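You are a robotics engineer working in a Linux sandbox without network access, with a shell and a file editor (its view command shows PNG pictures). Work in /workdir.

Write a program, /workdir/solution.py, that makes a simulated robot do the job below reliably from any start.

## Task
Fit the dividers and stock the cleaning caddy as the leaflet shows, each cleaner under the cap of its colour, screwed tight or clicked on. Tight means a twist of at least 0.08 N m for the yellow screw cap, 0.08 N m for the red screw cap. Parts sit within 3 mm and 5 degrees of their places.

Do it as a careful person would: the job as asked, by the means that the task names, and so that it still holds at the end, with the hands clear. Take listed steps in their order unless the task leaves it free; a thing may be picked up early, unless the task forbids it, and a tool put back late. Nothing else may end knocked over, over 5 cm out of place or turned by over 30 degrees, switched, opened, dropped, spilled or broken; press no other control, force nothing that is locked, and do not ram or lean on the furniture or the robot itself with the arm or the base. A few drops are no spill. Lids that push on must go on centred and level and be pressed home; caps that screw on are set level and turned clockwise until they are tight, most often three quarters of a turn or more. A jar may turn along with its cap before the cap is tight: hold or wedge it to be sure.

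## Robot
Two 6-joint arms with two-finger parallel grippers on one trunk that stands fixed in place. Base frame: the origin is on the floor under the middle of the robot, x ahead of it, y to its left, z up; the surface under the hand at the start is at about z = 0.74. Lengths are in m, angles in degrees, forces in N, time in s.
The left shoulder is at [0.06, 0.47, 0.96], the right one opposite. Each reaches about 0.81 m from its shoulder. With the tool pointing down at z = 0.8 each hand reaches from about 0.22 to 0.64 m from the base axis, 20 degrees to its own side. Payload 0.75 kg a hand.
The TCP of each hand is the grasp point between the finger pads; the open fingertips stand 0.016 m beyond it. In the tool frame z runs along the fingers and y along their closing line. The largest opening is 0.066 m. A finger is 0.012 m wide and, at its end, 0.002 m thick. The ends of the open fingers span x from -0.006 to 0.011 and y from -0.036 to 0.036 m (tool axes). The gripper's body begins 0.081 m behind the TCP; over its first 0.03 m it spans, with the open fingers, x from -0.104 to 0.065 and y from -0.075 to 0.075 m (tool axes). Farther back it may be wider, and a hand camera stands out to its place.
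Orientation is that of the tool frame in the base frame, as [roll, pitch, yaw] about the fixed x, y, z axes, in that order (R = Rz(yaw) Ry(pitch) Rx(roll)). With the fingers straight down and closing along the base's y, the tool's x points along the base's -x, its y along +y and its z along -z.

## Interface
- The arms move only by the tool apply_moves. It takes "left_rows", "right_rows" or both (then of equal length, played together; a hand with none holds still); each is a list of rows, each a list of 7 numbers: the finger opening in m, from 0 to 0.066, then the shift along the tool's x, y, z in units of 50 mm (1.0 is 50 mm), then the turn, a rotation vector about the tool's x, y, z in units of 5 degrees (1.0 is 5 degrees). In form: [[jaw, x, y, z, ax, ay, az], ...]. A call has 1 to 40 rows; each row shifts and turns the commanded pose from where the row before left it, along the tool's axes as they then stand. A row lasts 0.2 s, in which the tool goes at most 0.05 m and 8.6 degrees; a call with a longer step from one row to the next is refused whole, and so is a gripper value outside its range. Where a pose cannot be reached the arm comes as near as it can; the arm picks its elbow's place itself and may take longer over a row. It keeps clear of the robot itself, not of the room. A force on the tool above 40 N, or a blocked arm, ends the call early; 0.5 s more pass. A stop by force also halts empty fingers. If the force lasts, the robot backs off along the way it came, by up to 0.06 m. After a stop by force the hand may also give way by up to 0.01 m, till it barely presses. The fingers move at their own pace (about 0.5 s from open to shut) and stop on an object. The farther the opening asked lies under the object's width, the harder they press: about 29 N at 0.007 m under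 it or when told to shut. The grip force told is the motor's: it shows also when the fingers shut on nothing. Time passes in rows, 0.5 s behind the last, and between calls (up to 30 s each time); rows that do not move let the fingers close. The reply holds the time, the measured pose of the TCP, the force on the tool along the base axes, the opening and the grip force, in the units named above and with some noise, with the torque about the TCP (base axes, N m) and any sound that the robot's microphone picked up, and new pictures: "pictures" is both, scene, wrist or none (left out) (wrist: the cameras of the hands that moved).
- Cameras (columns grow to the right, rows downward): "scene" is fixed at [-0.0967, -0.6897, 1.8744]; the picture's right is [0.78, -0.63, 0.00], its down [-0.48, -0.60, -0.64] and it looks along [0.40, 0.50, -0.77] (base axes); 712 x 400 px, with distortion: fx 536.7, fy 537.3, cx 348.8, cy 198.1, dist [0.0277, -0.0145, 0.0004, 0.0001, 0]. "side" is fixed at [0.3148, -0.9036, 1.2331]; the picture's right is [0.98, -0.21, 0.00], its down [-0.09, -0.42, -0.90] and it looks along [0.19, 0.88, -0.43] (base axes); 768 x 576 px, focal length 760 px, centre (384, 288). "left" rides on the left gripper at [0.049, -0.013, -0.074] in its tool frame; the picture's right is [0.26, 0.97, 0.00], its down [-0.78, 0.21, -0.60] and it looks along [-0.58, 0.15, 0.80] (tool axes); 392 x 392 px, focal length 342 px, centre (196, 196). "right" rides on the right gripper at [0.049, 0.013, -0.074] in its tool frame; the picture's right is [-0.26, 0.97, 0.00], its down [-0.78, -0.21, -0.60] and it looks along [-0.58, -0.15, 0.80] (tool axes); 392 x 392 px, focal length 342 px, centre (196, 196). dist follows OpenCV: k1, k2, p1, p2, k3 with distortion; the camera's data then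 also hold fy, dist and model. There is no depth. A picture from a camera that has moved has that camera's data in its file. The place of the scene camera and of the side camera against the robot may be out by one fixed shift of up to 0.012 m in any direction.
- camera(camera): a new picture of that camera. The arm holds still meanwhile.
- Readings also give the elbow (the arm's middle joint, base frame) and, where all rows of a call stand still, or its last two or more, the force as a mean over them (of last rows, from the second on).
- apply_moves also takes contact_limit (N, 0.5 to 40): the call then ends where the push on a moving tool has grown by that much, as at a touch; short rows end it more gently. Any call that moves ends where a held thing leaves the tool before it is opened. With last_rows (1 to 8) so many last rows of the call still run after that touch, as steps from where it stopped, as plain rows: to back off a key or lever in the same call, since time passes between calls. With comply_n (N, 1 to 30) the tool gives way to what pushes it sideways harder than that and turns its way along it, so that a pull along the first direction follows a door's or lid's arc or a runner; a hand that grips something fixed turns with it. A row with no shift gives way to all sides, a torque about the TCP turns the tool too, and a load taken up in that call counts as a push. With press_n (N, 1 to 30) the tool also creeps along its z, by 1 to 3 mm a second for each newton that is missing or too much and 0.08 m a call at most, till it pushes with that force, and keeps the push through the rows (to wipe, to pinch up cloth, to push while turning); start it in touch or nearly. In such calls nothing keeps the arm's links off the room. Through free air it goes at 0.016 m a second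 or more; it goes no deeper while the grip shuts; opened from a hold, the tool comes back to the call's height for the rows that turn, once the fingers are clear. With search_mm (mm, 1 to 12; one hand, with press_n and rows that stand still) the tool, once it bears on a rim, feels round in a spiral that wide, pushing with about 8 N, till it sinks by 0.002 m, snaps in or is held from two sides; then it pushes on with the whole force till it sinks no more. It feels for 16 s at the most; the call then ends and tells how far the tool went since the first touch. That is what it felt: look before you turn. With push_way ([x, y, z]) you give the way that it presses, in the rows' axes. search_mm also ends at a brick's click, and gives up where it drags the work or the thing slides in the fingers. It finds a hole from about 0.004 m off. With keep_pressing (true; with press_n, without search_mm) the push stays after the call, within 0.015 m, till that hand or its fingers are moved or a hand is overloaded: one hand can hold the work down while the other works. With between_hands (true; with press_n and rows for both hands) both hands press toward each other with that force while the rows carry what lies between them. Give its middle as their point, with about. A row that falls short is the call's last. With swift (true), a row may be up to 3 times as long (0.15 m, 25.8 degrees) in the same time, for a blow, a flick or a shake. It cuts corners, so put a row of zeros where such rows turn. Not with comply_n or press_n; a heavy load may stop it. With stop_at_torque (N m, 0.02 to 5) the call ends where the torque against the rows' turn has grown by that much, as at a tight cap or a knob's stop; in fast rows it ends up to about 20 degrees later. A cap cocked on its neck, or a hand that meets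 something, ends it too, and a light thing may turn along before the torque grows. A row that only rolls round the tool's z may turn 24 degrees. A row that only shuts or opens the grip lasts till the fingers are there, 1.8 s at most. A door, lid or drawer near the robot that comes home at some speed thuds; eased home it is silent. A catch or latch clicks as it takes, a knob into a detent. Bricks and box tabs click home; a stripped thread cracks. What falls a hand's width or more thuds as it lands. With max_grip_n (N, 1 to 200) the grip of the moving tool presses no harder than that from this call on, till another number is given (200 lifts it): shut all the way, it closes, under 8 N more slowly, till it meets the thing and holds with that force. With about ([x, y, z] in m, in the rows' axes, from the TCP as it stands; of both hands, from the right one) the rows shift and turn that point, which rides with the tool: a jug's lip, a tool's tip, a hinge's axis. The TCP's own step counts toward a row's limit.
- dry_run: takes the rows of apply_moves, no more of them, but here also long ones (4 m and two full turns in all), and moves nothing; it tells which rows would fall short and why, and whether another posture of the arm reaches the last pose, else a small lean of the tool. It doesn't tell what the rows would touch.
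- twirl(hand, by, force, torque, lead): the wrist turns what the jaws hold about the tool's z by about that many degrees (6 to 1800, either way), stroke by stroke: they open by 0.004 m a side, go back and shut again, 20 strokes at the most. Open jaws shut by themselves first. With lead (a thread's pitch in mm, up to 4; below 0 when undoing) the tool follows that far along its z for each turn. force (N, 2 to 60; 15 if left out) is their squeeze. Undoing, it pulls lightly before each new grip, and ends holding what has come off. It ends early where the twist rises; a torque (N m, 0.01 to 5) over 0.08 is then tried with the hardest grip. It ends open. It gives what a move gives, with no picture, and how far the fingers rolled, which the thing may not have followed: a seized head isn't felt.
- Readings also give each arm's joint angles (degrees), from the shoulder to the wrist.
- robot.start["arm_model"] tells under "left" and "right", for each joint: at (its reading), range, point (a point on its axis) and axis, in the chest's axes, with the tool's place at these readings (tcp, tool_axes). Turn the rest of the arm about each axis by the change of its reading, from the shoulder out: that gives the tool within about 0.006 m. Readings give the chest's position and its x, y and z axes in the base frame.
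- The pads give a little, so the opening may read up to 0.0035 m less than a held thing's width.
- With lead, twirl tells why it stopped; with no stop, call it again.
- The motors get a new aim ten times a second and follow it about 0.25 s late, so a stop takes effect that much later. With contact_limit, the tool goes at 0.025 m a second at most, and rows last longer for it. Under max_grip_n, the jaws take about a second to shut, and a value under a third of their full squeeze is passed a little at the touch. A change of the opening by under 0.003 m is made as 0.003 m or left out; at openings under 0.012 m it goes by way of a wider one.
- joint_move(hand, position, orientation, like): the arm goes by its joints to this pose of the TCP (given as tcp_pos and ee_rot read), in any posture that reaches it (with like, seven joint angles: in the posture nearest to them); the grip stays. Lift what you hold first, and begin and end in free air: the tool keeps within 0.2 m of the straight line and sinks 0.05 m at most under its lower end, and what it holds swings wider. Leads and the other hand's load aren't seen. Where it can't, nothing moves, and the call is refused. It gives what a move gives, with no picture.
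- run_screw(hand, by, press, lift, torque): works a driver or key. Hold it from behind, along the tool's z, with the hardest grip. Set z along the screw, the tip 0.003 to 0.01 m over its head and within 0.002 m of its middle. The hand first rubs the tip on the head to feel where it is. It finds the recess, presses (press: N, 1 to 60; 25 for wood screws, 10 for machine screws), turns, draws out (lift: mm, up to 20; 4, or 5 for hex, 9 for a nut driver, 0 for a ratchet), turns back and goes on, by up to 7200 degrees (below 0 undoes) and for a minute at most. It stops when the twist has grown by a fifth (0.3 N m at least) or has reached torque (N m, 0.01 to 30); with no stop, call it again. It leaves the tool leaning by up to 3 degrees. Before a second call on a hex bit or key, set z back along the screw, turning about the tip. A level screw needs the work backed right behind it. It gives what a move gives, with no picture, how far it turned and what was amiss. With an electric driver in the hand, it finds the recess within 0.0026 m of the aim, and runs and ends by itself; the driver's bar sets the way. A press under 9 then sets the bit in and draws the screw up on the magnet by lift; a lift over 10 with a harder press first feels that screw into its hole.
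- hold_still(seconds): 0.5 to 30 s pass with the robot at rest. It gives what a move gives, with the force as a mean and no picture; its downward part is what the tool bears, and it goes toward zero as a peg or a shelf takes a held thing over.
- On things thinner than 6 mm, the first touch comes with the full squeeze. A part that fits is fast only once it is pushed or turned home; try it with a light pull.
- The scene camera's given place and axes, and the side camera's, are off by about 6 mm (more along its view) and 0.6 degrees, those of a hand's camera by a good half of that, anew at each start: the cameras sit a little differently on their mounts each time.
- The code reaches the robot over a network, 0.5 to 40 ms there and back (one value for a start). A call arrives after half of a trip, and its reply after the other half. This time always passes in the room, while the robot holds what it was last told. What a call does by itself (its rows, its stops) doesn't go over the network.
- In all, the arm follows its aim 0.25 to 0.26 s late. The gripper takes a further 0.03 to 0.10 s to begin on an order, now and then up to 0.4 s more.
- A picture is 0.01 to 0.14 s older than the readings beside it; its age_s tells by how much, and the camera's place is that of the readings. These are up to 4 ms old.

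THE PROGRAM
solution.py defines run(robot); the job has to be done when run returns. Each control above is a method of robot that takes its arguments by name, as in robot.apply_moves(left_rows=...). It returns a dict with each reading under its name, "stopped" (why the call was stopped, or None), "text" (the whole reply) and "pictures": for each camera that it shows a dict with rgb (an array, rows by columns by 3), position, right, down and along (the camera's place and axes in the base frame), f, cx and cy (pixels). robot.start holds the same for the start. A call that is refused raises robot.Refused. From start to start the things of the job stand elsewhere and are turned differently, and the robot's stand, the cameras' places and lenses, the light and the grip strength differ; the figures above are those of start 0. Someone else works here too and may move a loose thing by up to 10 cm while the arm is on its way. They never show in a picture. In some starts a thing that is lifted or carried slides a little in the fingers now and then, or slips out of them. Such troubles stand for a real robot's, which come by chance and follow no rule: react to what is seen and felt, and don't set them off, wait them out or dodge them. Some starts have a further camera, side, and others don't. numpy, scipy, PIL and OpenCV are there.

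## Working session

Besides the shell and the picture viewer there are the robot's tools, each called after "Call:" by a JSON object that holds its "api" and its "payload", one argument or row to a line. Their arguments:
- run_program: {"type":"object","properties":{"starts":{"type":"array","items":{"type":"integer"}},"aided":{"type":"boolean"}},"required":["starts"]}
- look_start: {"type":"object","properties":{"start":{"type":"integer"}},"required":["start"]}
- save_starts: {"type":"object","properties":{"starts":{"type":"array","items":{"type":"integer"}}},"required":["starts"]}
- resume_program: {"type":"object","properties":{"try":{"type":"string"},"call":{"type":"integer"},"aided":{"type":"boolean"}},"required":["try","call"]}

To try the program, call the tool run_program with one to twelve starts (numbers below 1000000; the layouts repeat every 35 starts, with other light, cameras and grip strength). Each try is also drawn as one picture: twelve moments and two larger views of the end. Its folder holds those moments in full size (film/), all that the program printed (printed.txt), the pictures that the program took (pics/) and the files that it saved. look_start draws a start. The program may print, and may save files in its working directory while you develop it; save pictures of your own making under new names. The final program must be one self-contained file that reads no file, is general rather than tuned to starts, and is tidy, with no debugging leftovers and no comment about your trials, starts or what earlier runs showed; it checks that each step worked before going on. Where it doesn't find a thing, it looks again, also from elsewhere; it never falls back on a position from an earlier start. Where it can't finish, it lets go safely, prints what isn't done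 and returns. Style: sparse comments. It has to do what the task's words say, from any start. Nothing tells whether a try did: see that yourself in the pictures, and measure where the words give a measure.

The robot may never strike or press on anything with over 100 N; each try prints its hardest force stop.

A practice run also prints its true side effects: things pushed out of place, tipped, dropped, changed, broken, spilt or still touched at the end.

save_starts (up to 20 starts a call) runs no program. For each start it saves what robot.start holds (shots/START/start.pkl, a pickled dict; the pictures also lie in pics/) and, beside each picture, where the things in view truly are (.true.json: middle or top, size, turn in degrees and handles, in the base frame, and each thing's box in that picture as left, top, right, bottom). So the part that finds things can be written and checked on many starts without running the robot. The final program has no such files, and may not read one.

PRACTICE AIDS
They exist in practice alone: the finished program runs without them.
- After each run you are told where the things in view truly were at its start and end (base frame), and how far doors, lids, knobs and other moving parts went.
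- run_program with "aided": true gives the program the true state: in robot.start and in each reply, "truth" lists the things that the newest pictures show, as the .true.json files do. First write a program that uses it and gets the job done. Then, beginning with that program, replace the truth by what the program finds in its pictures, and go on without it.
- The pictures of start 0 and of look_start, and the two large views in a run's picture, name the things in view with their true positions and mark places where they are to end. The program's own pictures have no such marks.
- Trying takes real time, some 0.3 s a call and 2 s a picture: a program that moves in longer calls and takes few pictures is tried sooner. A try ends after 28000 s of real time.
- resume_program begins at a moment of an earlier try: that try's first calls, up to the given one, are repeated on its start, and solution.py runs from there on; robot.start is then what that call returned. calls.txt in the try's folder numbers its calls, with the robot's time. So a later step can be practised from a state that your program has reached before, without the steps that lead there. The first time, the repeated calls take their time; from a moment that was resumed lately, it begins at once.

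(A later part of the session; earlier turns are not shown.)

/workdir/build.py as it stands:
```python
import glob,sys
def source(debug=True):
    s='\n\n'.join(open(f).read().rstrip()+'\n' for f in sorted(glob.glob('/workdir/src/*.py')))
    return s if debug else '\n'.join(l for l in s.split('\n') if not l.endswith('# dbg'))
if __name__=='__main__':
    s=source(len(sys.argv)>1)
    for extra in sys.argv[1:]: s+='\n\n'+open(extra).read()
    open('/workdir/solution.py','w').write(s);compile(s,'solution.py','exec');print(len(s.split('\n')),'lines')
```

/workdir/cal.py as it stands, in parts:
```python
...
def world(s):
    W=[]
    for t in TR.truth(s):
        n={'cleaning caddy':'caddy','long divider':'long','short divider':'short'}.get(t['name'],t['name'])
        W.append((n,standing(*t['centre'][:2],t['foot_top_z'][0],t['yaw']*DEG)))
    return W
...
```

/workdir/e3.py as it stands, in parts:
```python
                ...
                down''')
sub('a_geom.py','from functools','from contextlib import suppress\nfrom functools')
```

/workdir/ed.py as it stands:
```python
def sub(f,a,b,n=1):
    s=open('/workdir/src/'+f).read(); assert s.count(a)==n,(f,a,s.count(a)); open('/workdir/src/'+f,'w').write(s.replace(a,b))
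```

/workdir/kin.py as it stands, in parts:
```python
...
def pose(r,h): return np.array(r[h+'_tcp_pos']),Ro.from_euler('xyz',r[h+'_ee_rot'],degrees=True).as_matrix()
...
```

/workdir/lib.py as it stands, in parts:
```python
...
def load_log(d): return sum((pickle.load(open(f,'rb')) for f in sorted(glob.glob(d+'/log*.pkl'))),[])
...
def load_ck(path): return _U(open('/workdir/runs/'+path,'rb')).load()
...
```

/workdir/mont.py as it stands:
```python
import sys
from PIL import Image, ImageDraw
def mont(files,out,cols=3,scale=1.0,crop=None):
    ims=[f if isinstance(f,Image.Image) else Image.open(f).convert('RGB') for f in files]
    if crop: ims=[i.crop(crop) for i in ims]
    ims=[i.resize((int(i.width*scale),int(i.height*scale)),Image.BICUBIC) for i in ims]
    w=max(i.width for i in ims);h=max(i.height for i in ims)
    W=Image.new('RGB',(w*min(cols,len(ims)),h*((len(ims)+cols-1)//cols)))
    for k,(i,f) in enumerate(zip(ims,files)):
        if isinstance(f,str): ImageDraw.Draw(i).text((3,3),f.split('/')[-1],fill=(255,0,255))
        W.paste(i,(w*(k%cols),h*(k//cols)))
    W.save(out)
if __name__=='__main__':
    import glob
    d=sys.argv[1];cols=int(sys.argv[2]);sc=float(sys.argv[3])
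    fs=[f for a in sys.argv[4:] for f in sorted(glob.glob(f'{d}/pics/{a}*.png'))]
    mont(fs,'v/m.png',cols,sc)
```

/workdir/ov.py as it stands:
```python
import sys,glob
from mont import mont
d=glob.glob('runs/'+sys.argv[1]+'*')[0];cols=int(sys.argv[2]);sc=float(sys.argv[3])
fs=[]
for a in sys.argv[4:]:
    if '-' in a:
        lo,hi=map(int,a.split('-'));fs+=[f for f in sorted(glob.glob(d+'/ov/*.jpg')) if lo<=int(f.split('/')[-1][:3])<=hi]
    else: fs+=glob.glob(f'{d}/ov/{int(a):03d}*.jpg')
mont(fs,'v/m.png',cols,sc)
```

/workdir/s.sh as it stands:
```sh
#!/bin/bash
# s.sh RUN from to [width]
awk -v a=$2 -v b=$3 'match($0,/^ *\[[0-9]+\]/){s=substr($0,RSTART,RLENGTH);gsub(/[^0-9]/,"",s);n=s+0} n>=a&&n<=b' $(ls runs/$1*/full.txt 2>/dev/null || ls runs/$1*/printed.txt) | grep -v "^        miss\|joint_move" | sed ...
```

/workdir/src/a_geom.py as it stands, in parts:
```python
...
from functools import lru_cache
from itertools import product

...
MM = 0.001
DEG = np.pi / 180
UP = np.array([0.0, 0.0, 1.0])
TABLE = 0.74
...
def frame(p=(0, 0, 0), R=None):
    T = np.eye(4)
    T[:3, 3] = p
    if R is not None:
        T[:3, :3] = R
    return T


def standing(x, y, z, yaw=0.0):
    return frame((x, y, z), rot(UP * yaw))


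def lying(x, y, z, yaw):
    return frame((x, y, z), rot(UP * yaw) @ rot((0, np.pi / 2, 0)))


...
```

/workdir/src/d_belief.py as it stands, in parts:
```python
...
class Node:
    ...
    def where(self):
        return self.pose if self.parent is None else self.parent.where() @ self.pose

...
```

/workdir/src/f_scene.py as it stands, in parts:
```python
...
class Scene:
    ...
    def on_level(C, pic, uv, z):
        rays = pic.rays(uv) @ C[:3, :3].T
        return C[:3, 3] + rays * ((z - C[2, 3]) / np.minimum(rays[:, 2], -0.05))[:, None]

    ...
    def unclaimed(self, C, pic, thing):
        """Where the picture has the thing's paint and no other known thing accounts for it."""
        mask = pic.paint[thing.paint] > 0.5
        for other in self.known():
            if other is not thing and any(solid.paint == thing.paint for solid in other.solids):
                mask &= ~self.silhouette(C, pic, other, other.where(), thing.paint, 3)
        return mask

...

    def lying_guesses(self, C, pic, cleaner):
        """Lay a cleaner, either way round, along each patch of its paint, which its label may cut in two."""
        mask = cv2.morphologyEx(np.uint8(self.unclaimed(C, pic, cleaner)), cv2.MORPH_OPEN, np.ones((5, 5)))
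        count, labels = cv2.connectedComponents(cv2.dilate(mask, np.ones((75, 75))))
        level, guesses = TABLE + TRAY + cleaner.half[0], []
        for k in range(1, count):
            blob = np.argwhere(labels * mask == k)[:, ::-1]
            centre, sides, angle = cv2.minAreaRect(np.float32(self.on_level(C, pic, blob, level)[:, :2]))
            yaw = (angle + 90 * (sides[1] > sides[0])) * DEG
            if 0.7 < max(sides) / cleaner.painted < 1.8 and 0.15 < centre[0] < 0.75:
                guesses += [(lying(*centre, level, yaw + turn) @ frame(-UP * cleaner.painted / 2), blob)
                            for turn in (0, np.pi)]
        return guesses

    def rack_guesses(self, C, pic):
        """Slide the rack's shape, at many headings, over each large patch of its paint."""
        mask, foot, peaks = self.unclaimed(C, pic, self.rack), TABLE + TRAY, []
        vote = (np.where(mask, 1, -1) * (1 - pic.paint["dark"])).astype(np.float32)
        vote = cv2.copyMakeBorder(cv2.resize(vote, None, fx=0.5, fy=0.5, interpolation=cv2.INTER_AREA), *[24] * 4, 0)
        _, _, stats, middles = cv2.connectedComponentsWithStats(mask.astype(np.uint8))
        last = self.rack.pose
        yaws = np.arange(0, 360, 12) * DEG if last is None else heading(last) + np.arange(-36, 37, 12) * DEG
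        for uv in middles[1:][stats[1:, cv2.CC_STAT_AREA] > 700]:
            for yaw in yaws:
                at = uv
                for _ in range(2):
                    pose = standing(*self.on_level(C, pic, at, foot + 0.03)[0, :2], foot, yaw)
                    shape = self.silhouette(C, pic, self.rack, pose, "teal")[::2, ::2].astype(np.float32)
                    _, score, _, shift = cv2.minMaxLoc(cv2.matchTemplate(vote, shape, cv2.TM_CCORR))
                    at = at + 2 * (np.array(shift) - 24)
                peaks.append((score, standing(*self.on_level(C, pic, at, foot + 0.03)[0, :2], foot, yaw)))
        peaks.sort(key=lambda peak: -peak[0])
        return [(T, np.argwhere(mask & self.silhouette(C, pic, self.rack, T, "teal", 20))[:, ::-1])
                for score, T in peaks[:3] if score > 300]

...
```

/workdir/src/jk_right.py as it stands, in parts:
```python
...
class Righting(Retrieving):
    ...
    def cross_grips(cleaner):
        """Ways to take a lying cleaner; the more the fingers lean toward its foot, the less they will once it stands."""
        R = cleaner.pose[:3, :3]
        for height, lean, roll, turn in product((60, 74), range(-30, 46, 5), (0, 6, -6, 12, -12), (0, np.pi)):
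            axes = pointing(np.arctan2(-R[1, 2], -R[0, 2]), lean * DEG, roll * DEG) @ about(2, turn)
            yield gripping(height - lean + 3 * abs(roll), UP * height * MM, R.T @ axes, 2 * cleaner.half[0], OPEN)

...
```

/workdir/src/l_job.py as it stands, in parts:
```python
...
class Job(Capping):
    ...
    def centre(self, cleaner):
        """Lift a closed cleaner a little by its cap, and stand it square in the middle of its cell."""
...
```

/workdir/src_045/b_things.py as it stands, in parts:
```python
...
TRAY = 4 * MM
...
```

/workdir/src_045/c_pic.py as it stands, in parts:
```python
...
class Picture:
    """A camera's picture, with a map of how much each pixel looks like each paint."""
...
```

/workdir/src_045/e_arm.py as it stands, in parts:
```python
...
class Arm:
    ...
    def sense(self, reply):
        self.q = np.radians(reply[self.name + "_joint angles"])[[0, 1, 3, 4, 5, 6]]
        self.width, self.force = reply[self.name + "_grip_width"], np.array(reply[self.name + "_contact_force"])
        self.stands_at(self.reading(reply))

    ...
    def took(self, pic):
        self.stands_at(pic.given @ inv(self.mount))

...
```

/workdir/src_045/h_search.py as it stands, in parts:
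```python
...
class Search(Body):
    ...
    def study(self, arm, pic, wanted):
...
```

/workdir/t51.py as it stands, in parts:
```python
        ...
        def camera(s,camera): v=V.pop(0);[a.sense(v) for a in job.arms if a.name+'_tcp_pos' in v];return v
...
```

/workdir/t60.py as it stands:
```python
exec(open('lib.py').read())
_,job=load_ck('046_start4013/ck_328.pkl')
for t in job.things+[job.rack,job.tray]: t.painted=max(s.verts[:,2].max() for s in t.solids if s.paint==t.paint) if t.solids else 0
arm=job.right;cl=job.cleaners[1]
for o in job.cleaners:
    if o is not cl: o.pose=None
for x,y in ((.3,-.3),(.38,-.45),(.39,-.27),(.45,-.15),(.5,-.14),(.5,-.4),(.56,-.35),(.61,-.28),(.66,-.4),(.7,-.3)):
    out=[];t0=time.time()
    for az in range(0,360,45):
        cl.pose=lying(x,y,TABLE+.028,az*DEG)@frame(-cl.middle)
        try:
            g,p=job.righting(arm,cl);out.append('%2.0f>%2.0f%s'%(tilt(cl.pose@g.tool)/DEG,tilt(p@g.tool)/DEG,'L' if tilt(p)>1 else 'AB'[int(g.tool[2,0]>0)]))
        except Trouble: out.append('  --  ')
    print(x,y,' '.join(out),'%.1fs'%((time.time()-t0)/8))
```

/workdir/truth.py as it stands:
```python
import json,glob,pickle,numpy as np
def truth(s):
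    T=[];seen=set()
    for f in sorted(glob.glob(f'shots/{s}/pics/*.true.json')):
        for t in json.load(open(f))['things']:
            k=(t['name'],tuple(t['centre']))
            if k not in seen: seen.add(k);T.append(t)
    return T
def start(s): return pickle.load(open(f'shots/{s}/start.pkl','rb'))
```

Call:
{"api": "run_program", "payload": {
  "starts": [4050,4051],
  "aided": true
}}

```text
start 4050: the program ran to its end; ended at 1062 s after 777 calls; force stops 0; side effects: none; picture: runs/048_start4050/film.png
truly, at the start (base frame, m): cleaning caddy middle [0.515, -0.082, 0.771], turned -162.0 degrees; long divider middle [0.718, 0.17, 0.772], turned -90.0 degrees; short divider middle [0.678, 0.17, 0.772], turned -90.0 degrees; short divider middle [0.638, 0.17, 0.772], turned -90.0 degrees; yellow bottle middle [0.542, -0.455, 0.8], turned -90.0 degrees; blue can middle [0.542, -0.295, 0.807], turned -90.0 degrees; orange can middle [0.638, -0.375, 0.807], turned -90.0 degrees; green shaker middle [0.638, -0.455, 0.792], turned -90.0 degrees; purple shaker middle [0.638, -0.295, 0.792], turned -90.0 degrees; red bottle middle [0.542, -0.375, 0.8], turned -90.0 degrees; yellow screw cap middle [0.498, 0.17, 0.753], turned -90.0 degrees; blue spray cap middle [0.576, 0.092, 0.76], turned -90.0 degrees; orange spray cap middle [0.498, 0.248, 0.76], turned -90.0 degrees; green shaker lid middle [0.576, 0.17, 0.751], turned -90.0 degrees; purple shaker lid middle [0.498, 0.092, 0.751], turned -90.0 degrees; red screw cap middle [0.576, 0.248, 0.753], turned -90.0 degrees
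truly, at the end (base frame, m): cleaning caddy middle [0.299, 0.026, 0.771], turned -90.0 degrees; long divider middle [0.718, 0.17, 0.772], turned -90.0 degrees; short divider middle [0.678, 0.17, 0.772], turned -90.0 degrees; short divider middle [0.638, 0.17, 0.772], turned -90.0 degrees; yellow bottle middle [0.332, 0.092, 0.8], turned -90.0 degrees; blue can middle [0.333, 0.023, 0.807], turned -50.0 degrees; orange can middle [0.337, -0.04, 0.807], turned 88.0 degrees; green shaker middle [0.267, 0.094, 0.792], turned 117.0 degrees; purple shaker middle [0.265, 0.026, 0.792], turned 85.0 degrees; red bottle middle [0.264, -0.042, 0.8], turned -90.0 degrees; yellow screw cap middle [0.498, 0.17, 0.753], turned -90.0 degrees; blue spray cap middle [0.576, 0.092, 0.76], turned -90.0 degrees; orange spray cap middle [0.498, 0.248, 0.76], turned -90.0 degrees; green shaker lid middle [0.576, 0.17, 0.751], turned -90.0 degrees; purple shaker lid middle [0.498, 0.092, 0.751], turned -90.0 degrees; red screw cap middle [0.576, 0.248, 0.753], turned -90.0 degrees
DROP yellow ([0.344, -0.45, 0.796], 0) 49
DROP yellow ([0.379, -0.205, 0.796], 0) 77
DROP blue ([0.586, -0.184, 0.765], 90) 137
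DROP blue ([0.44, -0.406, 0.765], 90) 207
DROP orange ([0.572, -0.307, 0.769], 90) 289
DROP orange ([0.27, -0.56, 0.765], 90) 360
DROP green ([0.526, -0.282, 0.792], 0) 476
DROP green ([0.31, -0.142, 0.767], 90) 503
DROP purple ([0.504, -0.184, 0.788], 0) 603
DROP purple ([0.382, -0.473, 0.767], 90) 632
DROP red ([0.315, -0.411, 0.796], 0) 705
DROP red ([0.357, -0.392, 0.796], 0) 732
{'TEST drop': 12, 'the green shaker is not where it was': 1}

start 4051: the program ran to its end; ended at 1272 s after 989 calls; force stops 0; side effects: none; picture: runs/048_start4051/film.png
truly, at the start (base frame, m): cleaning caddy middle [0.553, -0.112, 0.771], turned -14.0 degrees; long divider middle [0.668, 0.17, 0.772], turned -90.0 degrees; short divider middle [0.628, 0.17, 0.772], turned -90.0 degrees; short divider middle [0.588, 0.17, 0.772], turned -90.0 degrees; yellow bottle middle [0.492, -0.455, 0.8], turned -90.0 degrees; blue can middle [0.492, -0.295, 0.807], turned -90.0 degrees; orange can middle [0.588, -0.375, 0.807], turned -90.0 degrees; green shaker middle [0.588, -0.455, 0.792], turned -90.0 degrees; purple shaker middle [0.588, -0.295, 0.792], turned -90.0 degrees; red bottle middle [0.492, -0.375, 0.8], turned -90.0 degrees; yellow screw cap middle [0.451, 0.337, 0.749], turned 144.0 degrees; blue spray cap middle [0.526, 0.092, 0.76], turned -90.0 degrees; orange spray cap middle [0.448, 0.23, 0.76], turned -94.0 degrees; green shaker lid middle [0.526, 0.17, 0.751], turned -90.0 degrees; purple shaker lid middle [0.448, 0.092, 0.751], turned -90.0 degrees; red screw cap middle [0.526, 0.248, 0.753], turned -90.0 degrees
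truly, at the end (base frame, m): cleaning caddy middle [0.308, 0.03, 0.771], turned -90.0 degrees; long divider middle [0.668, 0.17, 0.772], turned -90.0 degrees; short divider middle [0.628, 0.17, 0.772], turned -90.0 degrees; short divider middle [0.588, 0.17, 0.772], turned -90.0 degrees; yellow bottle middle [0.342, 0.098, 0.8], turned 90.0 degrees; blue can middle [0.344, 0.033, 0.807], turned -97.0 degrees; orange can middle [0.343, -0.04, 0.807], turned -134.0 degrees; green shaker middle [0.275, 0.098, 0.792], turned -84.0 degrees; purple shaker middle [0.68, -0.098, 0.767], turned 28.0 degrees; red bottle middle [0.574, -0.141, 0.767], turned -91.0 degrees; yellow screw cap middle [0.451, 0.337, 0.749], turned 144.0 degrees; blue spray cap middle [0.526, 0.092, 0.76], turned -90.0 degrees; orange spray cap middle [0.448, 0.23, 0.76], turned -94.0 degrees; green shaker lid middle [0.526, 0.17, 0.751], turned -90.0 degrees; purple shaker lid middle [0.448, 0.092, 0.751], turned -90.0 degrees; red screw cap middle [0.526, 0.248, 0.753], turned -90.0 degrees
DROP yellow ([0.59, -0.158, 0.767], 90) 63
DROP yellow ([0.447, -0.204, 0.796], 0) 134
DROP blue ([0.45, -0.14, 0.765], 90) 200
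DROP blue ([0.382, -0.326, 0.803], 0) 248
DROP orange ([0.326, -0.271, 0.765], 90) 300
DROP orange ([0.396, -0.269, 0.765], 90) 348
DROP green ([0.378, -0.175, 0.767], 90) 430
DROP green ([0.408, -0.093, 0.767], 90) 477
DROP purple ([0.385, -0.329, 0.767], 90) 559
DROP purple ([0.662, -0.111, 0.767], 90) 607
=== stock purple shaker False call 746
DROP red ([0.491, -0.384, 0.8], 0) 768
DROP red ([0.574, -0.141, 0.767], 90) 795
=== stock red bottle False call 979
{'TEST drop': 12, 'no grip on the purple shaker is in reach': 7, 'the red bottle is not where it was': 2, 'the fingers missed the red bottle': 5}
```

```bash
cd /workdir && grep -h -A1 -E "ends|RELEASE|righting" runs/048_*/full.txt | grep -E "ends|RELEASE|righting|TRUE" | sed 's/  */ /g; s/foot_top_z//; s/\.[0-9][0-9] / /g' | cut -c1-150 | awk '/righting/{print substr($0,1,60);next} /ends/{printf "%s", substr($0,1,18);next} /RELEASE/{printf "   %s",$0; r=1;next} r{print $4,$5,$6,$8,$9;r=0}' | head -50; ./s.sh 048_start4051 800 850 170 | sed -E 's/(blue|green|orange|yellow|short|long)[a-z_]*:[0-9.]+ ?//g'
```

```text
 ends True 1.0 [58 righting 65 [ 0 0 60.00] 5.000000000000064 7.07757488164428
    RELEASE est [330 -269 767.16] 89.81246037520573[0.325, -0.274, 0.765] tilt=89 =[0.736,
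 ends False 1.0 [3 righting 15 [ 0 0 60.00] 45.00000000000001 45.5592034309968
    RELEASE est [333 -270 801.67] 0.39006458879838407[0.329, -0.271, 0.803] tilt=1 =[0.74,
 ends False 0.0 [4 righting 43 [ 0 0 60.00] 35.44578389729077 55.3837814943996
    RELEASE est [331 -268 803.15] 0.1913673440894102[0.328, -0.27, 0.807] tilt=1 =[0.743,
 ends True 1.0 [55 righting 116 [ 0 0 60.00] 23.196691956963758 22.76073844562
    RELEASE est [335 -269 766.97] 89.7931851806657[0.332, -0.27, 0.766] tilt=91 =[0.739,
 ends False 1.0 [3 righting 15 [ 0 0 60.00] 44.99999999999998 45.3947946161185
    RELEASE est [330 -270 803.85] 0.32498816213111137[0.331, -0.271, 0.804] tilt=2 =[0.74,
 ends False 1.0 [2 righting 20 [ 0 0 60.00] 40.000000000000014 51.155476708891
    RELEASE est [331 -270 802.21] 0.21681903140817244[0.333, -0.269, 0.805] tilt=1 =[0.742,
 ends False 0.2265 righting 51 [ 0 0 60.00] 46.23875609296498 47.2585762451521
    RELEASE est [334 -269 790.59] 0.9736116153665015[0.334, -0.27, 0.788] tilt=0 =[0.74,
 ends True 0.0 [38 righting 48 [ 0 0 60.00] 30.539255336567273 59.951676916802
    RELEASE est [334 -269 789.00] 0.3385512792314391[0.336, -0.268, 0.788] tilt=0 =[0.74,
 ends False 1.0 [5 righting 70 [ 0 0 60.00] 10.000000000000123 9.7445825236191
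    RELEASE est [332 -268 767.87] 89.65869458817258[0.333, -0.267, 0.77] tilt=90 =[0.743,
 ends False 1.0 [3 righting 15 [ 0 0 60.00] 45.0 45.15905151121412 [ 0 -0 0.74
    RELEASE est [333 -269 796.21] 0.2747426908919931[0.335, -0.266, 0.796] tilt=1 =[0.74,
 ends True 0.0 [44 righting 35 [ 0 0 60.00] 25.000000000000004 60.451245338279
    RELEASE est [330 -271 800.13] 0.5226596811477346[0.335, -0.264, 0.804] tilt=1 =[0.741,
 ends True 0.0 [32 righting 20 [ 0 0 60.00] 40.00000000000003 45.6017803853932
    RELEASE est [334 -269 801.83] 0.5326404839142035[0.338, -0.264, 0.804] tilt=4 =[0.739,
 ends False 0.0 [3 righting 20 [ 0 0 60.00] 40.000000000000014 52.300503412952
    RELEASE est [336 -269 803.23] 0.3763934891023037[0.34, -0.265, 0.803] tilt=0 =[0.74,
 ends True 1.0 [37 righting 61 [ 0 0 60.00] 36.7502112404747 55.08049985761271
    RELEASE est [331 -269 787.32] 0.3995378781705181[0.336, -0.264, 0.788] tilt=0 =[0.74,
 ends True 0.0 [40 righting 33 [ 0 0 60.00] 45.313018790884065 45.042477455275
    RELEASE est [334 -269 788.20] 0.3792813896156192[0.34, -0.264, 0.789] tilt=2 =[0.74,
 ends False 0.0 [3 righting 15 [ 0 0 60.00] 45.00000000000004 45.5367151431730
    RELEASE est [332 -268 788.20] 0.37651781371785725[0.337, -0.264, 0.789] tilt=2 =[0.74,
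 ends False 0.0 [6 ends False 1.0 [6 ends False 1.0 [6 ends False 1.0 [6 ends False 1.0 [6 ends False 1.0 [6 ends False 1.0 [6[800] 1040s 1 l [0.109, 0.0182, 0.9422] w0.066 g0.1 F[0.6, 2.0, -1.0] 
[801] 1041s 1 r [0.5957, -0.1394, 0.9117] w0.011 g0.0 F[0.1, -0.6, -1.9] 
[802] 1042s 3 r [0.5967, -0.1391, 0.9435] w0.011 g0.0 F[1.3, 0.8, -2.1] 
[804] 1044s 1 r [0.5972, -0.1384, 0.9437] w0.066 g0.1 F[-1.5, -1.5, 0.0] 
[805] 1048s 12 l [0.3127, 0.3267, 1.002] w0.066 g0.1 F[-2.3, 0.1, -1.1] 
[806] 1051s 15 r [0.2065, -0.0668, 1.0219] w0.066 g0.1 F[1.6, 4.2, 1.4] 
 [807] right sees purple_cap:0.95 red_cap:1.00 
[808] 1054s 8 r [0.4716, -0.1896, 0.9959] w0.066 g0.0 F[-3.6, -3.3, -0.6] 
 refit purple shaker 0.41 -> 1.00 [ 8.85 17.36 10.94 -0.38 -1.69 2.29]
 [809] right sees red_bottle:0.36 purple_sha:1.00
[810] 1056s 6 r [0.5372, -0.2919, 0.9958] w0.066 g0.2 F[-4.7, -1.4, -1.1] 
 [811] right sees purple_sha:1.00 red_bottle:0.25
[812] 1059s 11 r [0.445, -0.056, 0.9608] w0.066 g0.1 F[-4.7, -4.9, -0.4] 
 [813] right sees purple_sha:1.00 red_bottle:0.24
[814] 1063s 15 r [0.4143, -0.357, 1.0246] w0.066 g0.1 F[3.1, 1.3, -0.2] 
 [815] right sees 
[816] 1065s 5 r [0.4432, -0.4157, 1.0223] w0.066 g0.0 F[-2.2, -0.9, -1.1] 
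 [817] right sees purple_sha:0.95 red_bottle:0.16
[818] 1067s 7 r [0.3896, -0.165, 1.0216] w0.066 g0.0 F[-3.7, -2.2, -1.8] 
 refit long divider 0.59 -> 0.85 [ -0.54 -2.62 -1.45 0.14 0.77 -1.52]
 [819] right sees caddy:0.91 purple_sha:0.89 red_bottle:0.20 
grip red bottle [ 0.00 0.00 75.00] cost 12 [179.89 4.97 176.58]
[820] 1070s 6 r [0.5634, -0.1512, 0.8907] w0.066 g0.1 F[-6.6, -3.1, -1.3] 
 [821] right sees purple_sha:0.95 red_bottle:0.33
trouble: the red bottle is not where it was
 TRUE red bottle [0.574, -0.141, 0.767] yaw=-91.0 tilt=90 foot_top_z=[0.74, 0.794]
 TRUE red screw cap [0.526, 0.248, 0.753] yaw=-90.0 tilt=0 foot_top_z=[0.744, 0.763]
[823] 1070s 1 l [0.3127, 0.3265, 1.0021] w0.066 g0.1 F[-3.2, 0.6, -1.1] 
[824] 1072s 3 l [0.312, 0.3269, 1.0367] w0.066 g0.1 F[-0.1, -0.8, -2.1] 
[826] 1073s 1 l [0.3116, 0.3269, 1.0369] w0.066 g0.1 F[-1.0, 0.2, -1.8] 
[827] 1074s 1 r [0.5646, -0.1505, 0.8911] w0.066 g0.1 F[-7.7, -4.1, -0.9] 
[828] 1075s 3 r [0.5527, -0.158, 0.912] w0.066 g0.0 F[4.0, 3.0, -2.0] 
[830] 1076s 1 r [0.5519, -0.1587, 0.9108] w0.066 g0.1 F[3.1, 2.3, 0.9] 
[831] 1080s 18 r [0.2038, -0.0666, 1.0205] w0.066 g0.0 F[0.2, 0.4, -2.3] 
 [832] right sees purple_cap:0.96 red_cap:1.00 
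[833] 1083s 7 r [0.4349, -0.1776, 1.02] w0.066 g0.2 F[-5.2, -3.6, -2.4] 
 [834] right sees purple_sha:0.96 red_bottle:0.37
[835] 1085s 6 r [0.4848, -0.2536, 1.019] w0.066 g0.1 F[6.4, 3.6, 1.5] 
 [836] right sees purple_cap:1.00 red_cap:1.00 purple_sha:0.96 red_bottle:0.28
[837] 1088s 11 r [0.4003, -0.0687, 0.9922] w0.066 g0.0 F[-3.8, -5.2, -2.2] 
 [838] right sees purple_sha:0.94 red_bottle:0.33
[839] 1092s 13 r [0.4148, -0.3556, 1.024] w0.066 g0.1 F[4.4, 1.0, 0.0] 
 [840] right sees 
[841] 1093s 5 r [0.4427, -0.4155, 1.0223] w0.066 g0.1 F[-3.3, -1.2, -1.3] 
 [842] right sees purple_sha:1.00 red_bottle:0.26
[843] 1096s 7 r [0.3891, -0.1658, 1.02] w0.066 g0.1 F[-3.5, -4.0, -2.0] 
 [844] right sees caddy:0.93 purple_sha:0.85 red_bottle:0.48
grip red bottle [ 0.00 0.00 75.00] cost 42 [179.79 4.94 176.49]
[845] 1098s 6 r [0.5623, -0.1484, 0.8931] w0.066 g0.0 F[-5.6, -4.3, -0.6] 
 [846] right sees purple_sha:0.94 red_bottle:0.33
trouble: the red bottle is not where it was
 TRUE red bottle [0.574, -0.141, 0.767] yaw=-91.0 tilt=90 foot_top_z=[0.74, 0.794]
 TRUE red screw cap [0.526, 0.248, 0.753] yaw=-90.0 tilt=0 foot_top_z=[0.744, 0.763]
[848] 1099s 1 l [0.3117, 0.3269, 1.0369] w0.066 g0.0 F[-1.2, -0.5, -1.5] 
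[849] 1100s 3 l [0.311, 0.3274, 1.0716] w0.066 g0.0 F[0.5, 0.0, -2.4] 
```

```bash
cd /workdir && python3 ov.py 048_start4051 4 0.75 809 811 813 819 && cat > t61.py <<'E'
exec(open('lib.py').read())
# t61.py RUN ck colour calls : find with DEBUG
DEBUG=True
r,ck,col=sys.argv[1:4];L=load_log('runs/'+r);ims=[]
for n in map(int,sys.argv[4:]):
    _,job=load_ck(f'{r}/ck_{ck}.pkl');cl=[t for t in job.cleaners if t.paint==col][0];name=L[n][1]['camera'];arm=getattr(job,name)
    m=max(k for k in range(n) if L[k][0]=='apply_moves')
    for a in job.arms: a.sense(L[m][2])
    pic=Picture(L[n][2]['pictures'][name],arm.gains);arm.took(pic);cl.pose=standing(.5,-.8,TABLE)
    print(n,len(job.lying_guesses(arm.camera.where(),pic,cl)));sh=job.study(arm,pic,[cl]).get(cl,0);print('  ->',sh,cl.centre()/MM,cl.pose[:3,2])
E
ls runs/048_start4051/ck*; python3 t61.py 048_start4051 754 red 809 811 813 819
```

```text
runs/048_start4051/ck_000.pkl
runs/048_start4051/ck_012.pkl
runs/048_start4051/ck_048.pkl
runs/048_start4051/ck_186.pkl
runs/048_start4051/ck_286.pkl
runs/048_start4051/ck_416.pkl
runs/048_start4051/ck_545.pkl
runs/048_start4051/ck_754.pkl
809 0
   refit purple shaker 0.31 -> 0.98 [  8.71  17.41  10.12  -0.45  -1.64   2.25]
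       red bottle [  0.56  -0.14   0.74] share 0.33 n 91 shown 1.00 fill 1.00 merit 0.28 False
       red bottle [  0.56  -0.15   0.74] share 0.22 n 87 shown 1.00 fill 1.00 merit 0.17 False
       red bottle [  0.56  -0.14   0.74] share 0.30 n 89 shown 1.00 fill 0.96 merit 0.23 False
       red bottle [  0.61  -0.14   0.74] share 0.22 n 79 shown 1.00 fill 0.00 merit 0.00 False
       red bottle [  0.66  -0.12   0.74] share 0.17 n 63 shown 1.00 fill 0.00 merit 0.00 True
       red bottle [  0.71  -0.10   0.74] share 0.20 n 49 shown 0.73 fill 0.00 merit 0.00 True
  -> 0 [500.00 -800.00 795.40] [ -0.00   0.00   1.00]
811 0
   refit purple shaker 0.24 -> 1.00 [ -7.03  17.77  13.30   0.22  -1.71   2.05]
       red bottle [  0.58  -0.17   0.74] share 0.25 n 84 shown 1.00 fill 1.00 merit 0.12 False
       red bottle [  0.59  -0.16   0.74] share 0.16 n 81 shown 1.00 fill 0.96 merit 0.08 False
       red bottle [  0.56  -0.16   0.74] share 0.11 n 89 shown 1.00 fill 1.00 merit 0.07 False
       red bottle [  0.75  -0.28   0.75] share 0.44 n 27 shown 0.59 fill 0.00 merit 0.00 False
       red bottle [  0.75  -0.27   0.74] share 0.34 n 29 shown 0.57 fill 0.00 merit 0.00 False
       red bottle [  0.74  -0.25   0.74] share 0.38 n 37 shown 0.45 fill 0.00 merit 0.00 False
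  -> 0 [499.92 -800.10 795.40] [ -0.00   0.00   1.00]
813 0
   refit purple shaker 0.11 -> 0.90 [ 19.40   7.30   5.87  -0.20  -1.56   1.70]
       red bottle [  0.56  -0.14   0.74] share 0.36 n 94 shown 1.00 fill 0.57 merit 0.18 False
       red bottle [  0.55  -0.13   0.74] share 0.20 n 95 shown 1.00 fill 1.00 merit 0.19 False
       red bottle [  0.56  -0.14   0.74] share 0.12 n 94 shown 1.00 fill 0.71 merit 0.07 False
       red bottle [  0.68  -0.08   0.74] share 0.43 n 55 shown 0.69 fill 0.00 merit 0.00 True
       red bottle [  0.69  -0.08   0.74] share 0.39 n 54 shown 0.69 fill 0.00 merit 0.00 True
       red bottle [  0.69  -0.09   0.74] share 0.55 n 47 shown 0.70 fill 0.00 merit 0.00 True
       red bottle [  0.75  -0.27   0.74] share 0.27 n 65 shown 1.00 fill 0.00 merit 0.00 False
       red bottle [  0.75  -0.28   0.74] share 0.22 n 64 shown 1.00 fill 0.00 merit 0.00 False
       red bottle [  0.75  -0.28   0.74] share 0.31 n 63 shown 1.00 fill 0.00 merit 0.00 False
  -> 0 [500.00 -800.00 795.40] [ -0.00   0.00   1.00]
819 0
   refit purple shaker 0.27 -> 0.84 [  3.17  20.63  10.58   0.34  -1.64   2.44]
       red bottle [  0.56  -0.14   0.74] share 0.48 n 76 shown 1.00 fill 1.00 merit 0.46 False
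       red bottle [  0.56  -0.14   0.74] share 0.54 n 75 shown 1.00 fill 1.00 merit 0.51 False
       red bottle [  0.56  -0.14   0.74] share 0.48 n 76 shown 1.00 fill 1.00 merit 0.46 False
       red bottle [  0.61  -0.14   0.74] share 0.25 n 67 shown 1.00 fill 0.00 merit 0.00 False
       red bottle [  0.68  -0.10   0.74] share 0.17 n 50 shown 0.83 fill 0.00 merit 0.00 True
       red bottle [  0.56  -0.15   0.74] share 0.35 n 74 shown 1.00 fill 1.00 merit 0.00 False
  -> 1.0 [562.14 -142.87 800.11] [ -0.00  -0.00   1.00]
```

View /workdir/v/m.png

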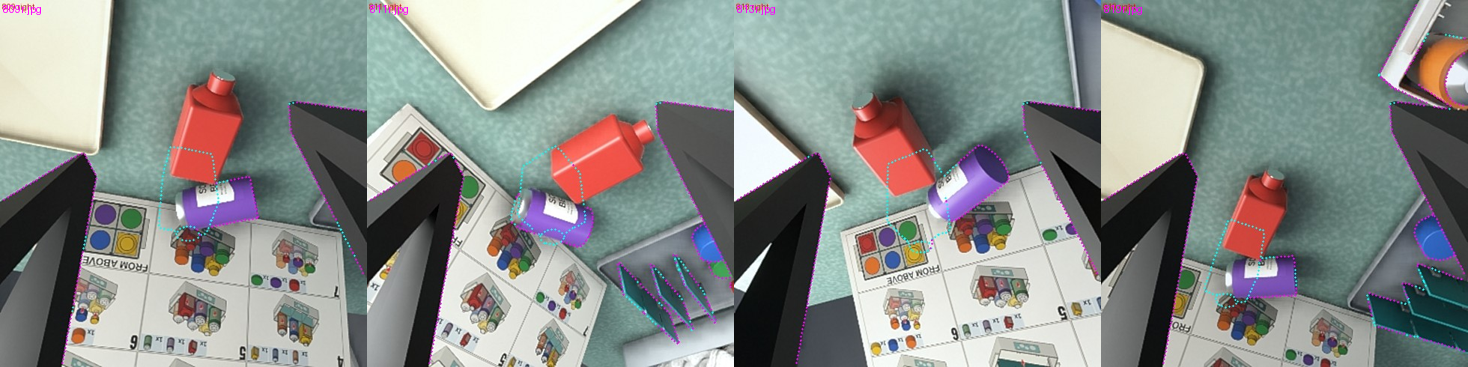

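```bash
cd /workdir && python3 - <<'E'
from ed import sub
s=open('src/f_scene.py').read()
a=s.index('    def lying_guesses');b=s.index('    def rack_guesses')
s=s[:a]+'''    def lying_guesses(self, C, pic, cleaner):
        """Lay a cleaner, either way round, along each patch of its paint, or along two that its label may part."""
        mask, level, guesses = self.unclaimed(C, pic, cleaner), TABLE + TRAY + cleaner.half[0], []
        _, labels, stats, _ = cv2.connectedComponentsWithStats(cv2.medianBlur(mask.astype(np.uint8), 5))
        large = [k for k in 1 + np.argsort(-stats[1:, cv2.CC_STAT_AREA])[:4] if stats[k, cv2.CC_STAT_AREA] > 300]
        for pair in combinations_with_replacement(large, 2):
            blob = np.argwhere(np.isin(labels, pair))[:, ::-1]
            centre, sides, angle = cv2.minAreaRect(np.float32(self.on_level(C, pic, blob, level)[:, :2]))
            yaw = (angle + 90 * (sides[1] > sides[0])) * DEG
            if 0.8 < max(sides) / cleaner.painted < 1.8 and min(sides) < 0.09 and 0.15 < centre[0] < 0.75:
                guesses += [(lying(*centre, level, yaw + turn) @ frame(-UP * cleaner.painted / 2), blob)
                            for turn in (0, np.pi)]
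        return guesses

'''+s[b:]
open('src/f_scene.py','w').write(s)
sub('a_geom.py','from itertools import product','from itertools import combinations_with_replacement, product')
E
python3 t61.py 048_start4051 754 red 809 811 813 819 | grep -E "^[0-9]|->|0.7[5-9]\] share"; python3 t59.py;  ./s.sh 048_start4050 505 545 170 | sed -E 's/(blue|red|purple|orange|yellow|short|long)[a-z_]*:[0-9.]+ ?//g' | grep -v "^\["
```

```text
809 2
   refit purple shaker 0.31 -> 0.98 [  8.71  17.41  10.12  -0.45  -1.64   2.25]
       red bottle [  0.62  -0.14   0.77] share 0.96 n 86 shown 1.00 fill 1.00 merit 0.96 False
       red bottle [  0.53  -0.14   0.77] share 0.84 n 74 shown 1.00 fill 0.94 merit 0.72 False
  -> 1.0 [563.11 -142.47 766.73] [ -1.00   0.01   0.01]
811 2
   refit purple shaker 0.24 -> 1.00 [ -7.03  17.77  13.30   0.22  -1.71   2.05]
       red bottle [  0.75  -0.28   0.75] share 0.44 n 27 shown 0.59 fill 0.00 merit 0.00 False
       red bottle [  0.54  -0.14   0.77] share 0.67 n 76 shown 1.00 fill 0.54 merit 0.31 False
       red bottle [  0.62  -0.14   0.76] share 0.99 n 78 shown 1.00 fill 1.00 merit 0.99 False
  -> 1.0 [567.63 -138.83 763.43] [ -1.00   0.01  -0.00]
813 2
   refit purple shaker 0.11 -> 0.90 [ 19.40   7.30   5.87  -0.20  -1.56   1.70]
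       red bottle [  0.62  -0.14   0.77] share 0.83 n 88 shown 1.00 fill 1.00 merit 0.83 False
       red bottle [  0.53  -0.14   0.77] share 0.78 n 73 shown 1.00 fill 0.80 merit 0.61 False
  -> 1.0 [563.20 -140.78 766.59] [ -1.00   0.01   0.00]
819 2
   refit purple shaker 0.27 -> 0.84 [  3.17  20.63  10.58   0.34  -1.64   2.44]
       red bottle [  0.62  -0.14   0.77] share 0.95 n 71 shown 1.00 fill 1.00 merit 0.95 False
       red bottle [  0.53  -0.14   0.77] share 0.84 n 64 shown 1.00 fill 0.82 merit 0.67 False
  -> 1.0 [565.52 -142.51 767.93] [ -1.00   0.01   0.00]
0 4013 yellow [ 5 -2 -5] t93/102 az-177 | [ 4 -1 -4] t98/102 az-177 | [ 4 -3 -3] t100/102 az-177 | [ 2 -3 -4] t93/102 az-177 | - | - | - | -
1 4014 purple [-2  8  0] t91/90 az102 | [-4 10  3] t90/90 az103 | [-1 10 -1] t91/90 az102 | [-4 10  2] t91/90 az103 | [-1  1  2] t90/90 az-77 | - | - | -
2 4014 red [ 1  3 -5] t99/102 az175 | - | [-1  2 -1] t98/102 az174 | - | - | [ 1  2 -5] t100/102 az174 | - | -
3 4015 blue [11  3  1] t87/90 az91 | [13  5 -1] t92/90 az88 | [15  3 -5] t89/90 az90 | - | [12  4  1] t92/90 az88 | [13  3  0] t90/90 az89 | [13  3 -2] t92/90 az88 | -
4 4015 orange [14  4 -4] t84/83 az70 | [14  7 -3] t86/83 az70 | [  9 -20 -11] t94/83 az-111 | [ 10 -15 -11] t96/83 az-110 | [14  8 -4] t87/83 az69 | [12  5 -1] t84/83 az70 | - | [13  5 -2] t81/83 az72
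5 4015 purple [17 18 -2] t90/90 az88 | [14 18  4] t90/90 az89 | [14 18  1] t91/90 az88 | [12  8  3] t90/90 az-92 | [15  9  0] t89/90 az-92 | - | - | -
6 4016 purple [11 10 -1] t90/90 az91 | - | - | [9 0 2] t90/90 az-89 | [10  0  0] t91/90 az-89 | [11  9 -1] t93/90 az89 | [9 9 1] t90/90 az91 | [ 8 -2  3] t88/90 az-90
7 4016 red [11 -2 -5] t99/101 az-173 | [11 -1 -6] t100/101 az-172 | [11 -3 -4] t100/101 az-173 | [11 -1 -4] t99/101 az-173 | [10 -2 -4] t99/101 az-172 | - | - | -
 [514] right sees green_cap:0.96 caddy:0.48 
 [516] right sees green_shak:0.33
 [518] right sees green_shak:0.13
 [520] right sees green_shak:0.31
 [522] right sees green_shak:0.38
 [524] right sees green_shak:0.16
 [526] right sees green_cap:1.00 caddy:0.86 
 [528] right sees caddy:0.93 green_shak:0.05
 ends False 0.2265772 [312.00 -129.45 770.52] [ 0.57 0.82 0.04]
 TRUE green shaker [0.31, -0.142, 0.767] yaw=-38.0 tilt=90 foot_top_z=[0.731, 0.803]
 TRUE green shaker lid [0.576, 0.17, 0.751] yaw=-90.0 tilt=0 foot_top_z=[0.744, 0.759]
 righting 51 [ 0.00 0.00 60.00] 46.23875609296498 47.25857624515214 [ 0.33 -0.27 0.74] 0.0 [ 45.01 26.35 138.60 147.56 34.57 -153.93] [ 12.94 18.87 143.44 97.25 43.84 24.
 [531] right sees caddy:0.75 green_shak:0.93 
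 [538] right sees green_shak:0.95 
 [540] right sees green_shak:0.96
 RELEASE est [334.71 -269.45 790.59] 0.9736116153665015
 TRUE green shaker [0.334, -0.27, 0.788] yaw=115.0 tilt=0 foot_top_z=[0.74, 0.836]
 TRUE green shaker lid [0.576, 0.17, 0.751] yaw=-90.0 tilt=0 foot_top_z=[0.744, 0.759]
 TRUE green shaker [0.334, -0.27, 0.788] yaw=115.0 tilt=0 foot_top_z=[0.74, 0.836]
 TRUE green shaker lid [0.576, 0.17, 0.751] yaw=-90.0 tilt=0 foot_top_z=[0.744, 0.759]
```

```bash
cd /workdir && python3 - <<'E'
from ed import sub
sub('jk_right.py','''        R = cleaner.pose[:3, :3]
        for height, lean, roll, turn in product((60, 74), range(-30, 46, 5), (0, 6, -6, 12, -12), (0, np.pi)):''','''        R, rolls = cleaner.pose[:3, :3], range(-12, 13, 6) if cleaner.kind == "bottle" else range(-35, 36, 7)
        for height, lean, roll, turn in product((60, 74), range(-40, 46, 5), rolls, (0, np.pi)):''')
E
sed -i 's/\*38\*DEG/*52*DEG/' x10.py; sed -i 's/(.3,-.3),(.38,-.45),(.39,-.27),(.45,-.15),(.5,-.14),(.5,-.4),(.56,-.35),/(.3,-.3),(.66,-.11),(.6,-.05),/' t60.py; python3 t60.py; python3 build.py devrun.py x10.py
```

```text
0.3 -0.3 45>45A 45>45A 45>45B 41>50B 25>25L 37>65A 45>45B 45>45B 2.6s
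0.66 -0.11 37>37L 40>40L 37>37L 40>70A 45>45B 45>45B 47>50B 35>35L 0.3s
0.6 -0.05 36>36L 30>30L 29>29L 42>65A 45>45B 40>50B 47>45B 36>36L 0.6s
0.61 -0.28  0> 0L  0> 0L 28>65A 45>45B 45>45B 45>45B 45>45B 24>70A 2.1s
0.66 -0.4  5> 5L  5> 5L 28>65A 45>45B 30>60A 45>45B 31>60A 31>75A 2.0s
0.7 -0.3 25>25L 25>25L 38>75A 47>45B 45>45B 45>45B 36>60A 24>24L 1.0s
2694 lines
```

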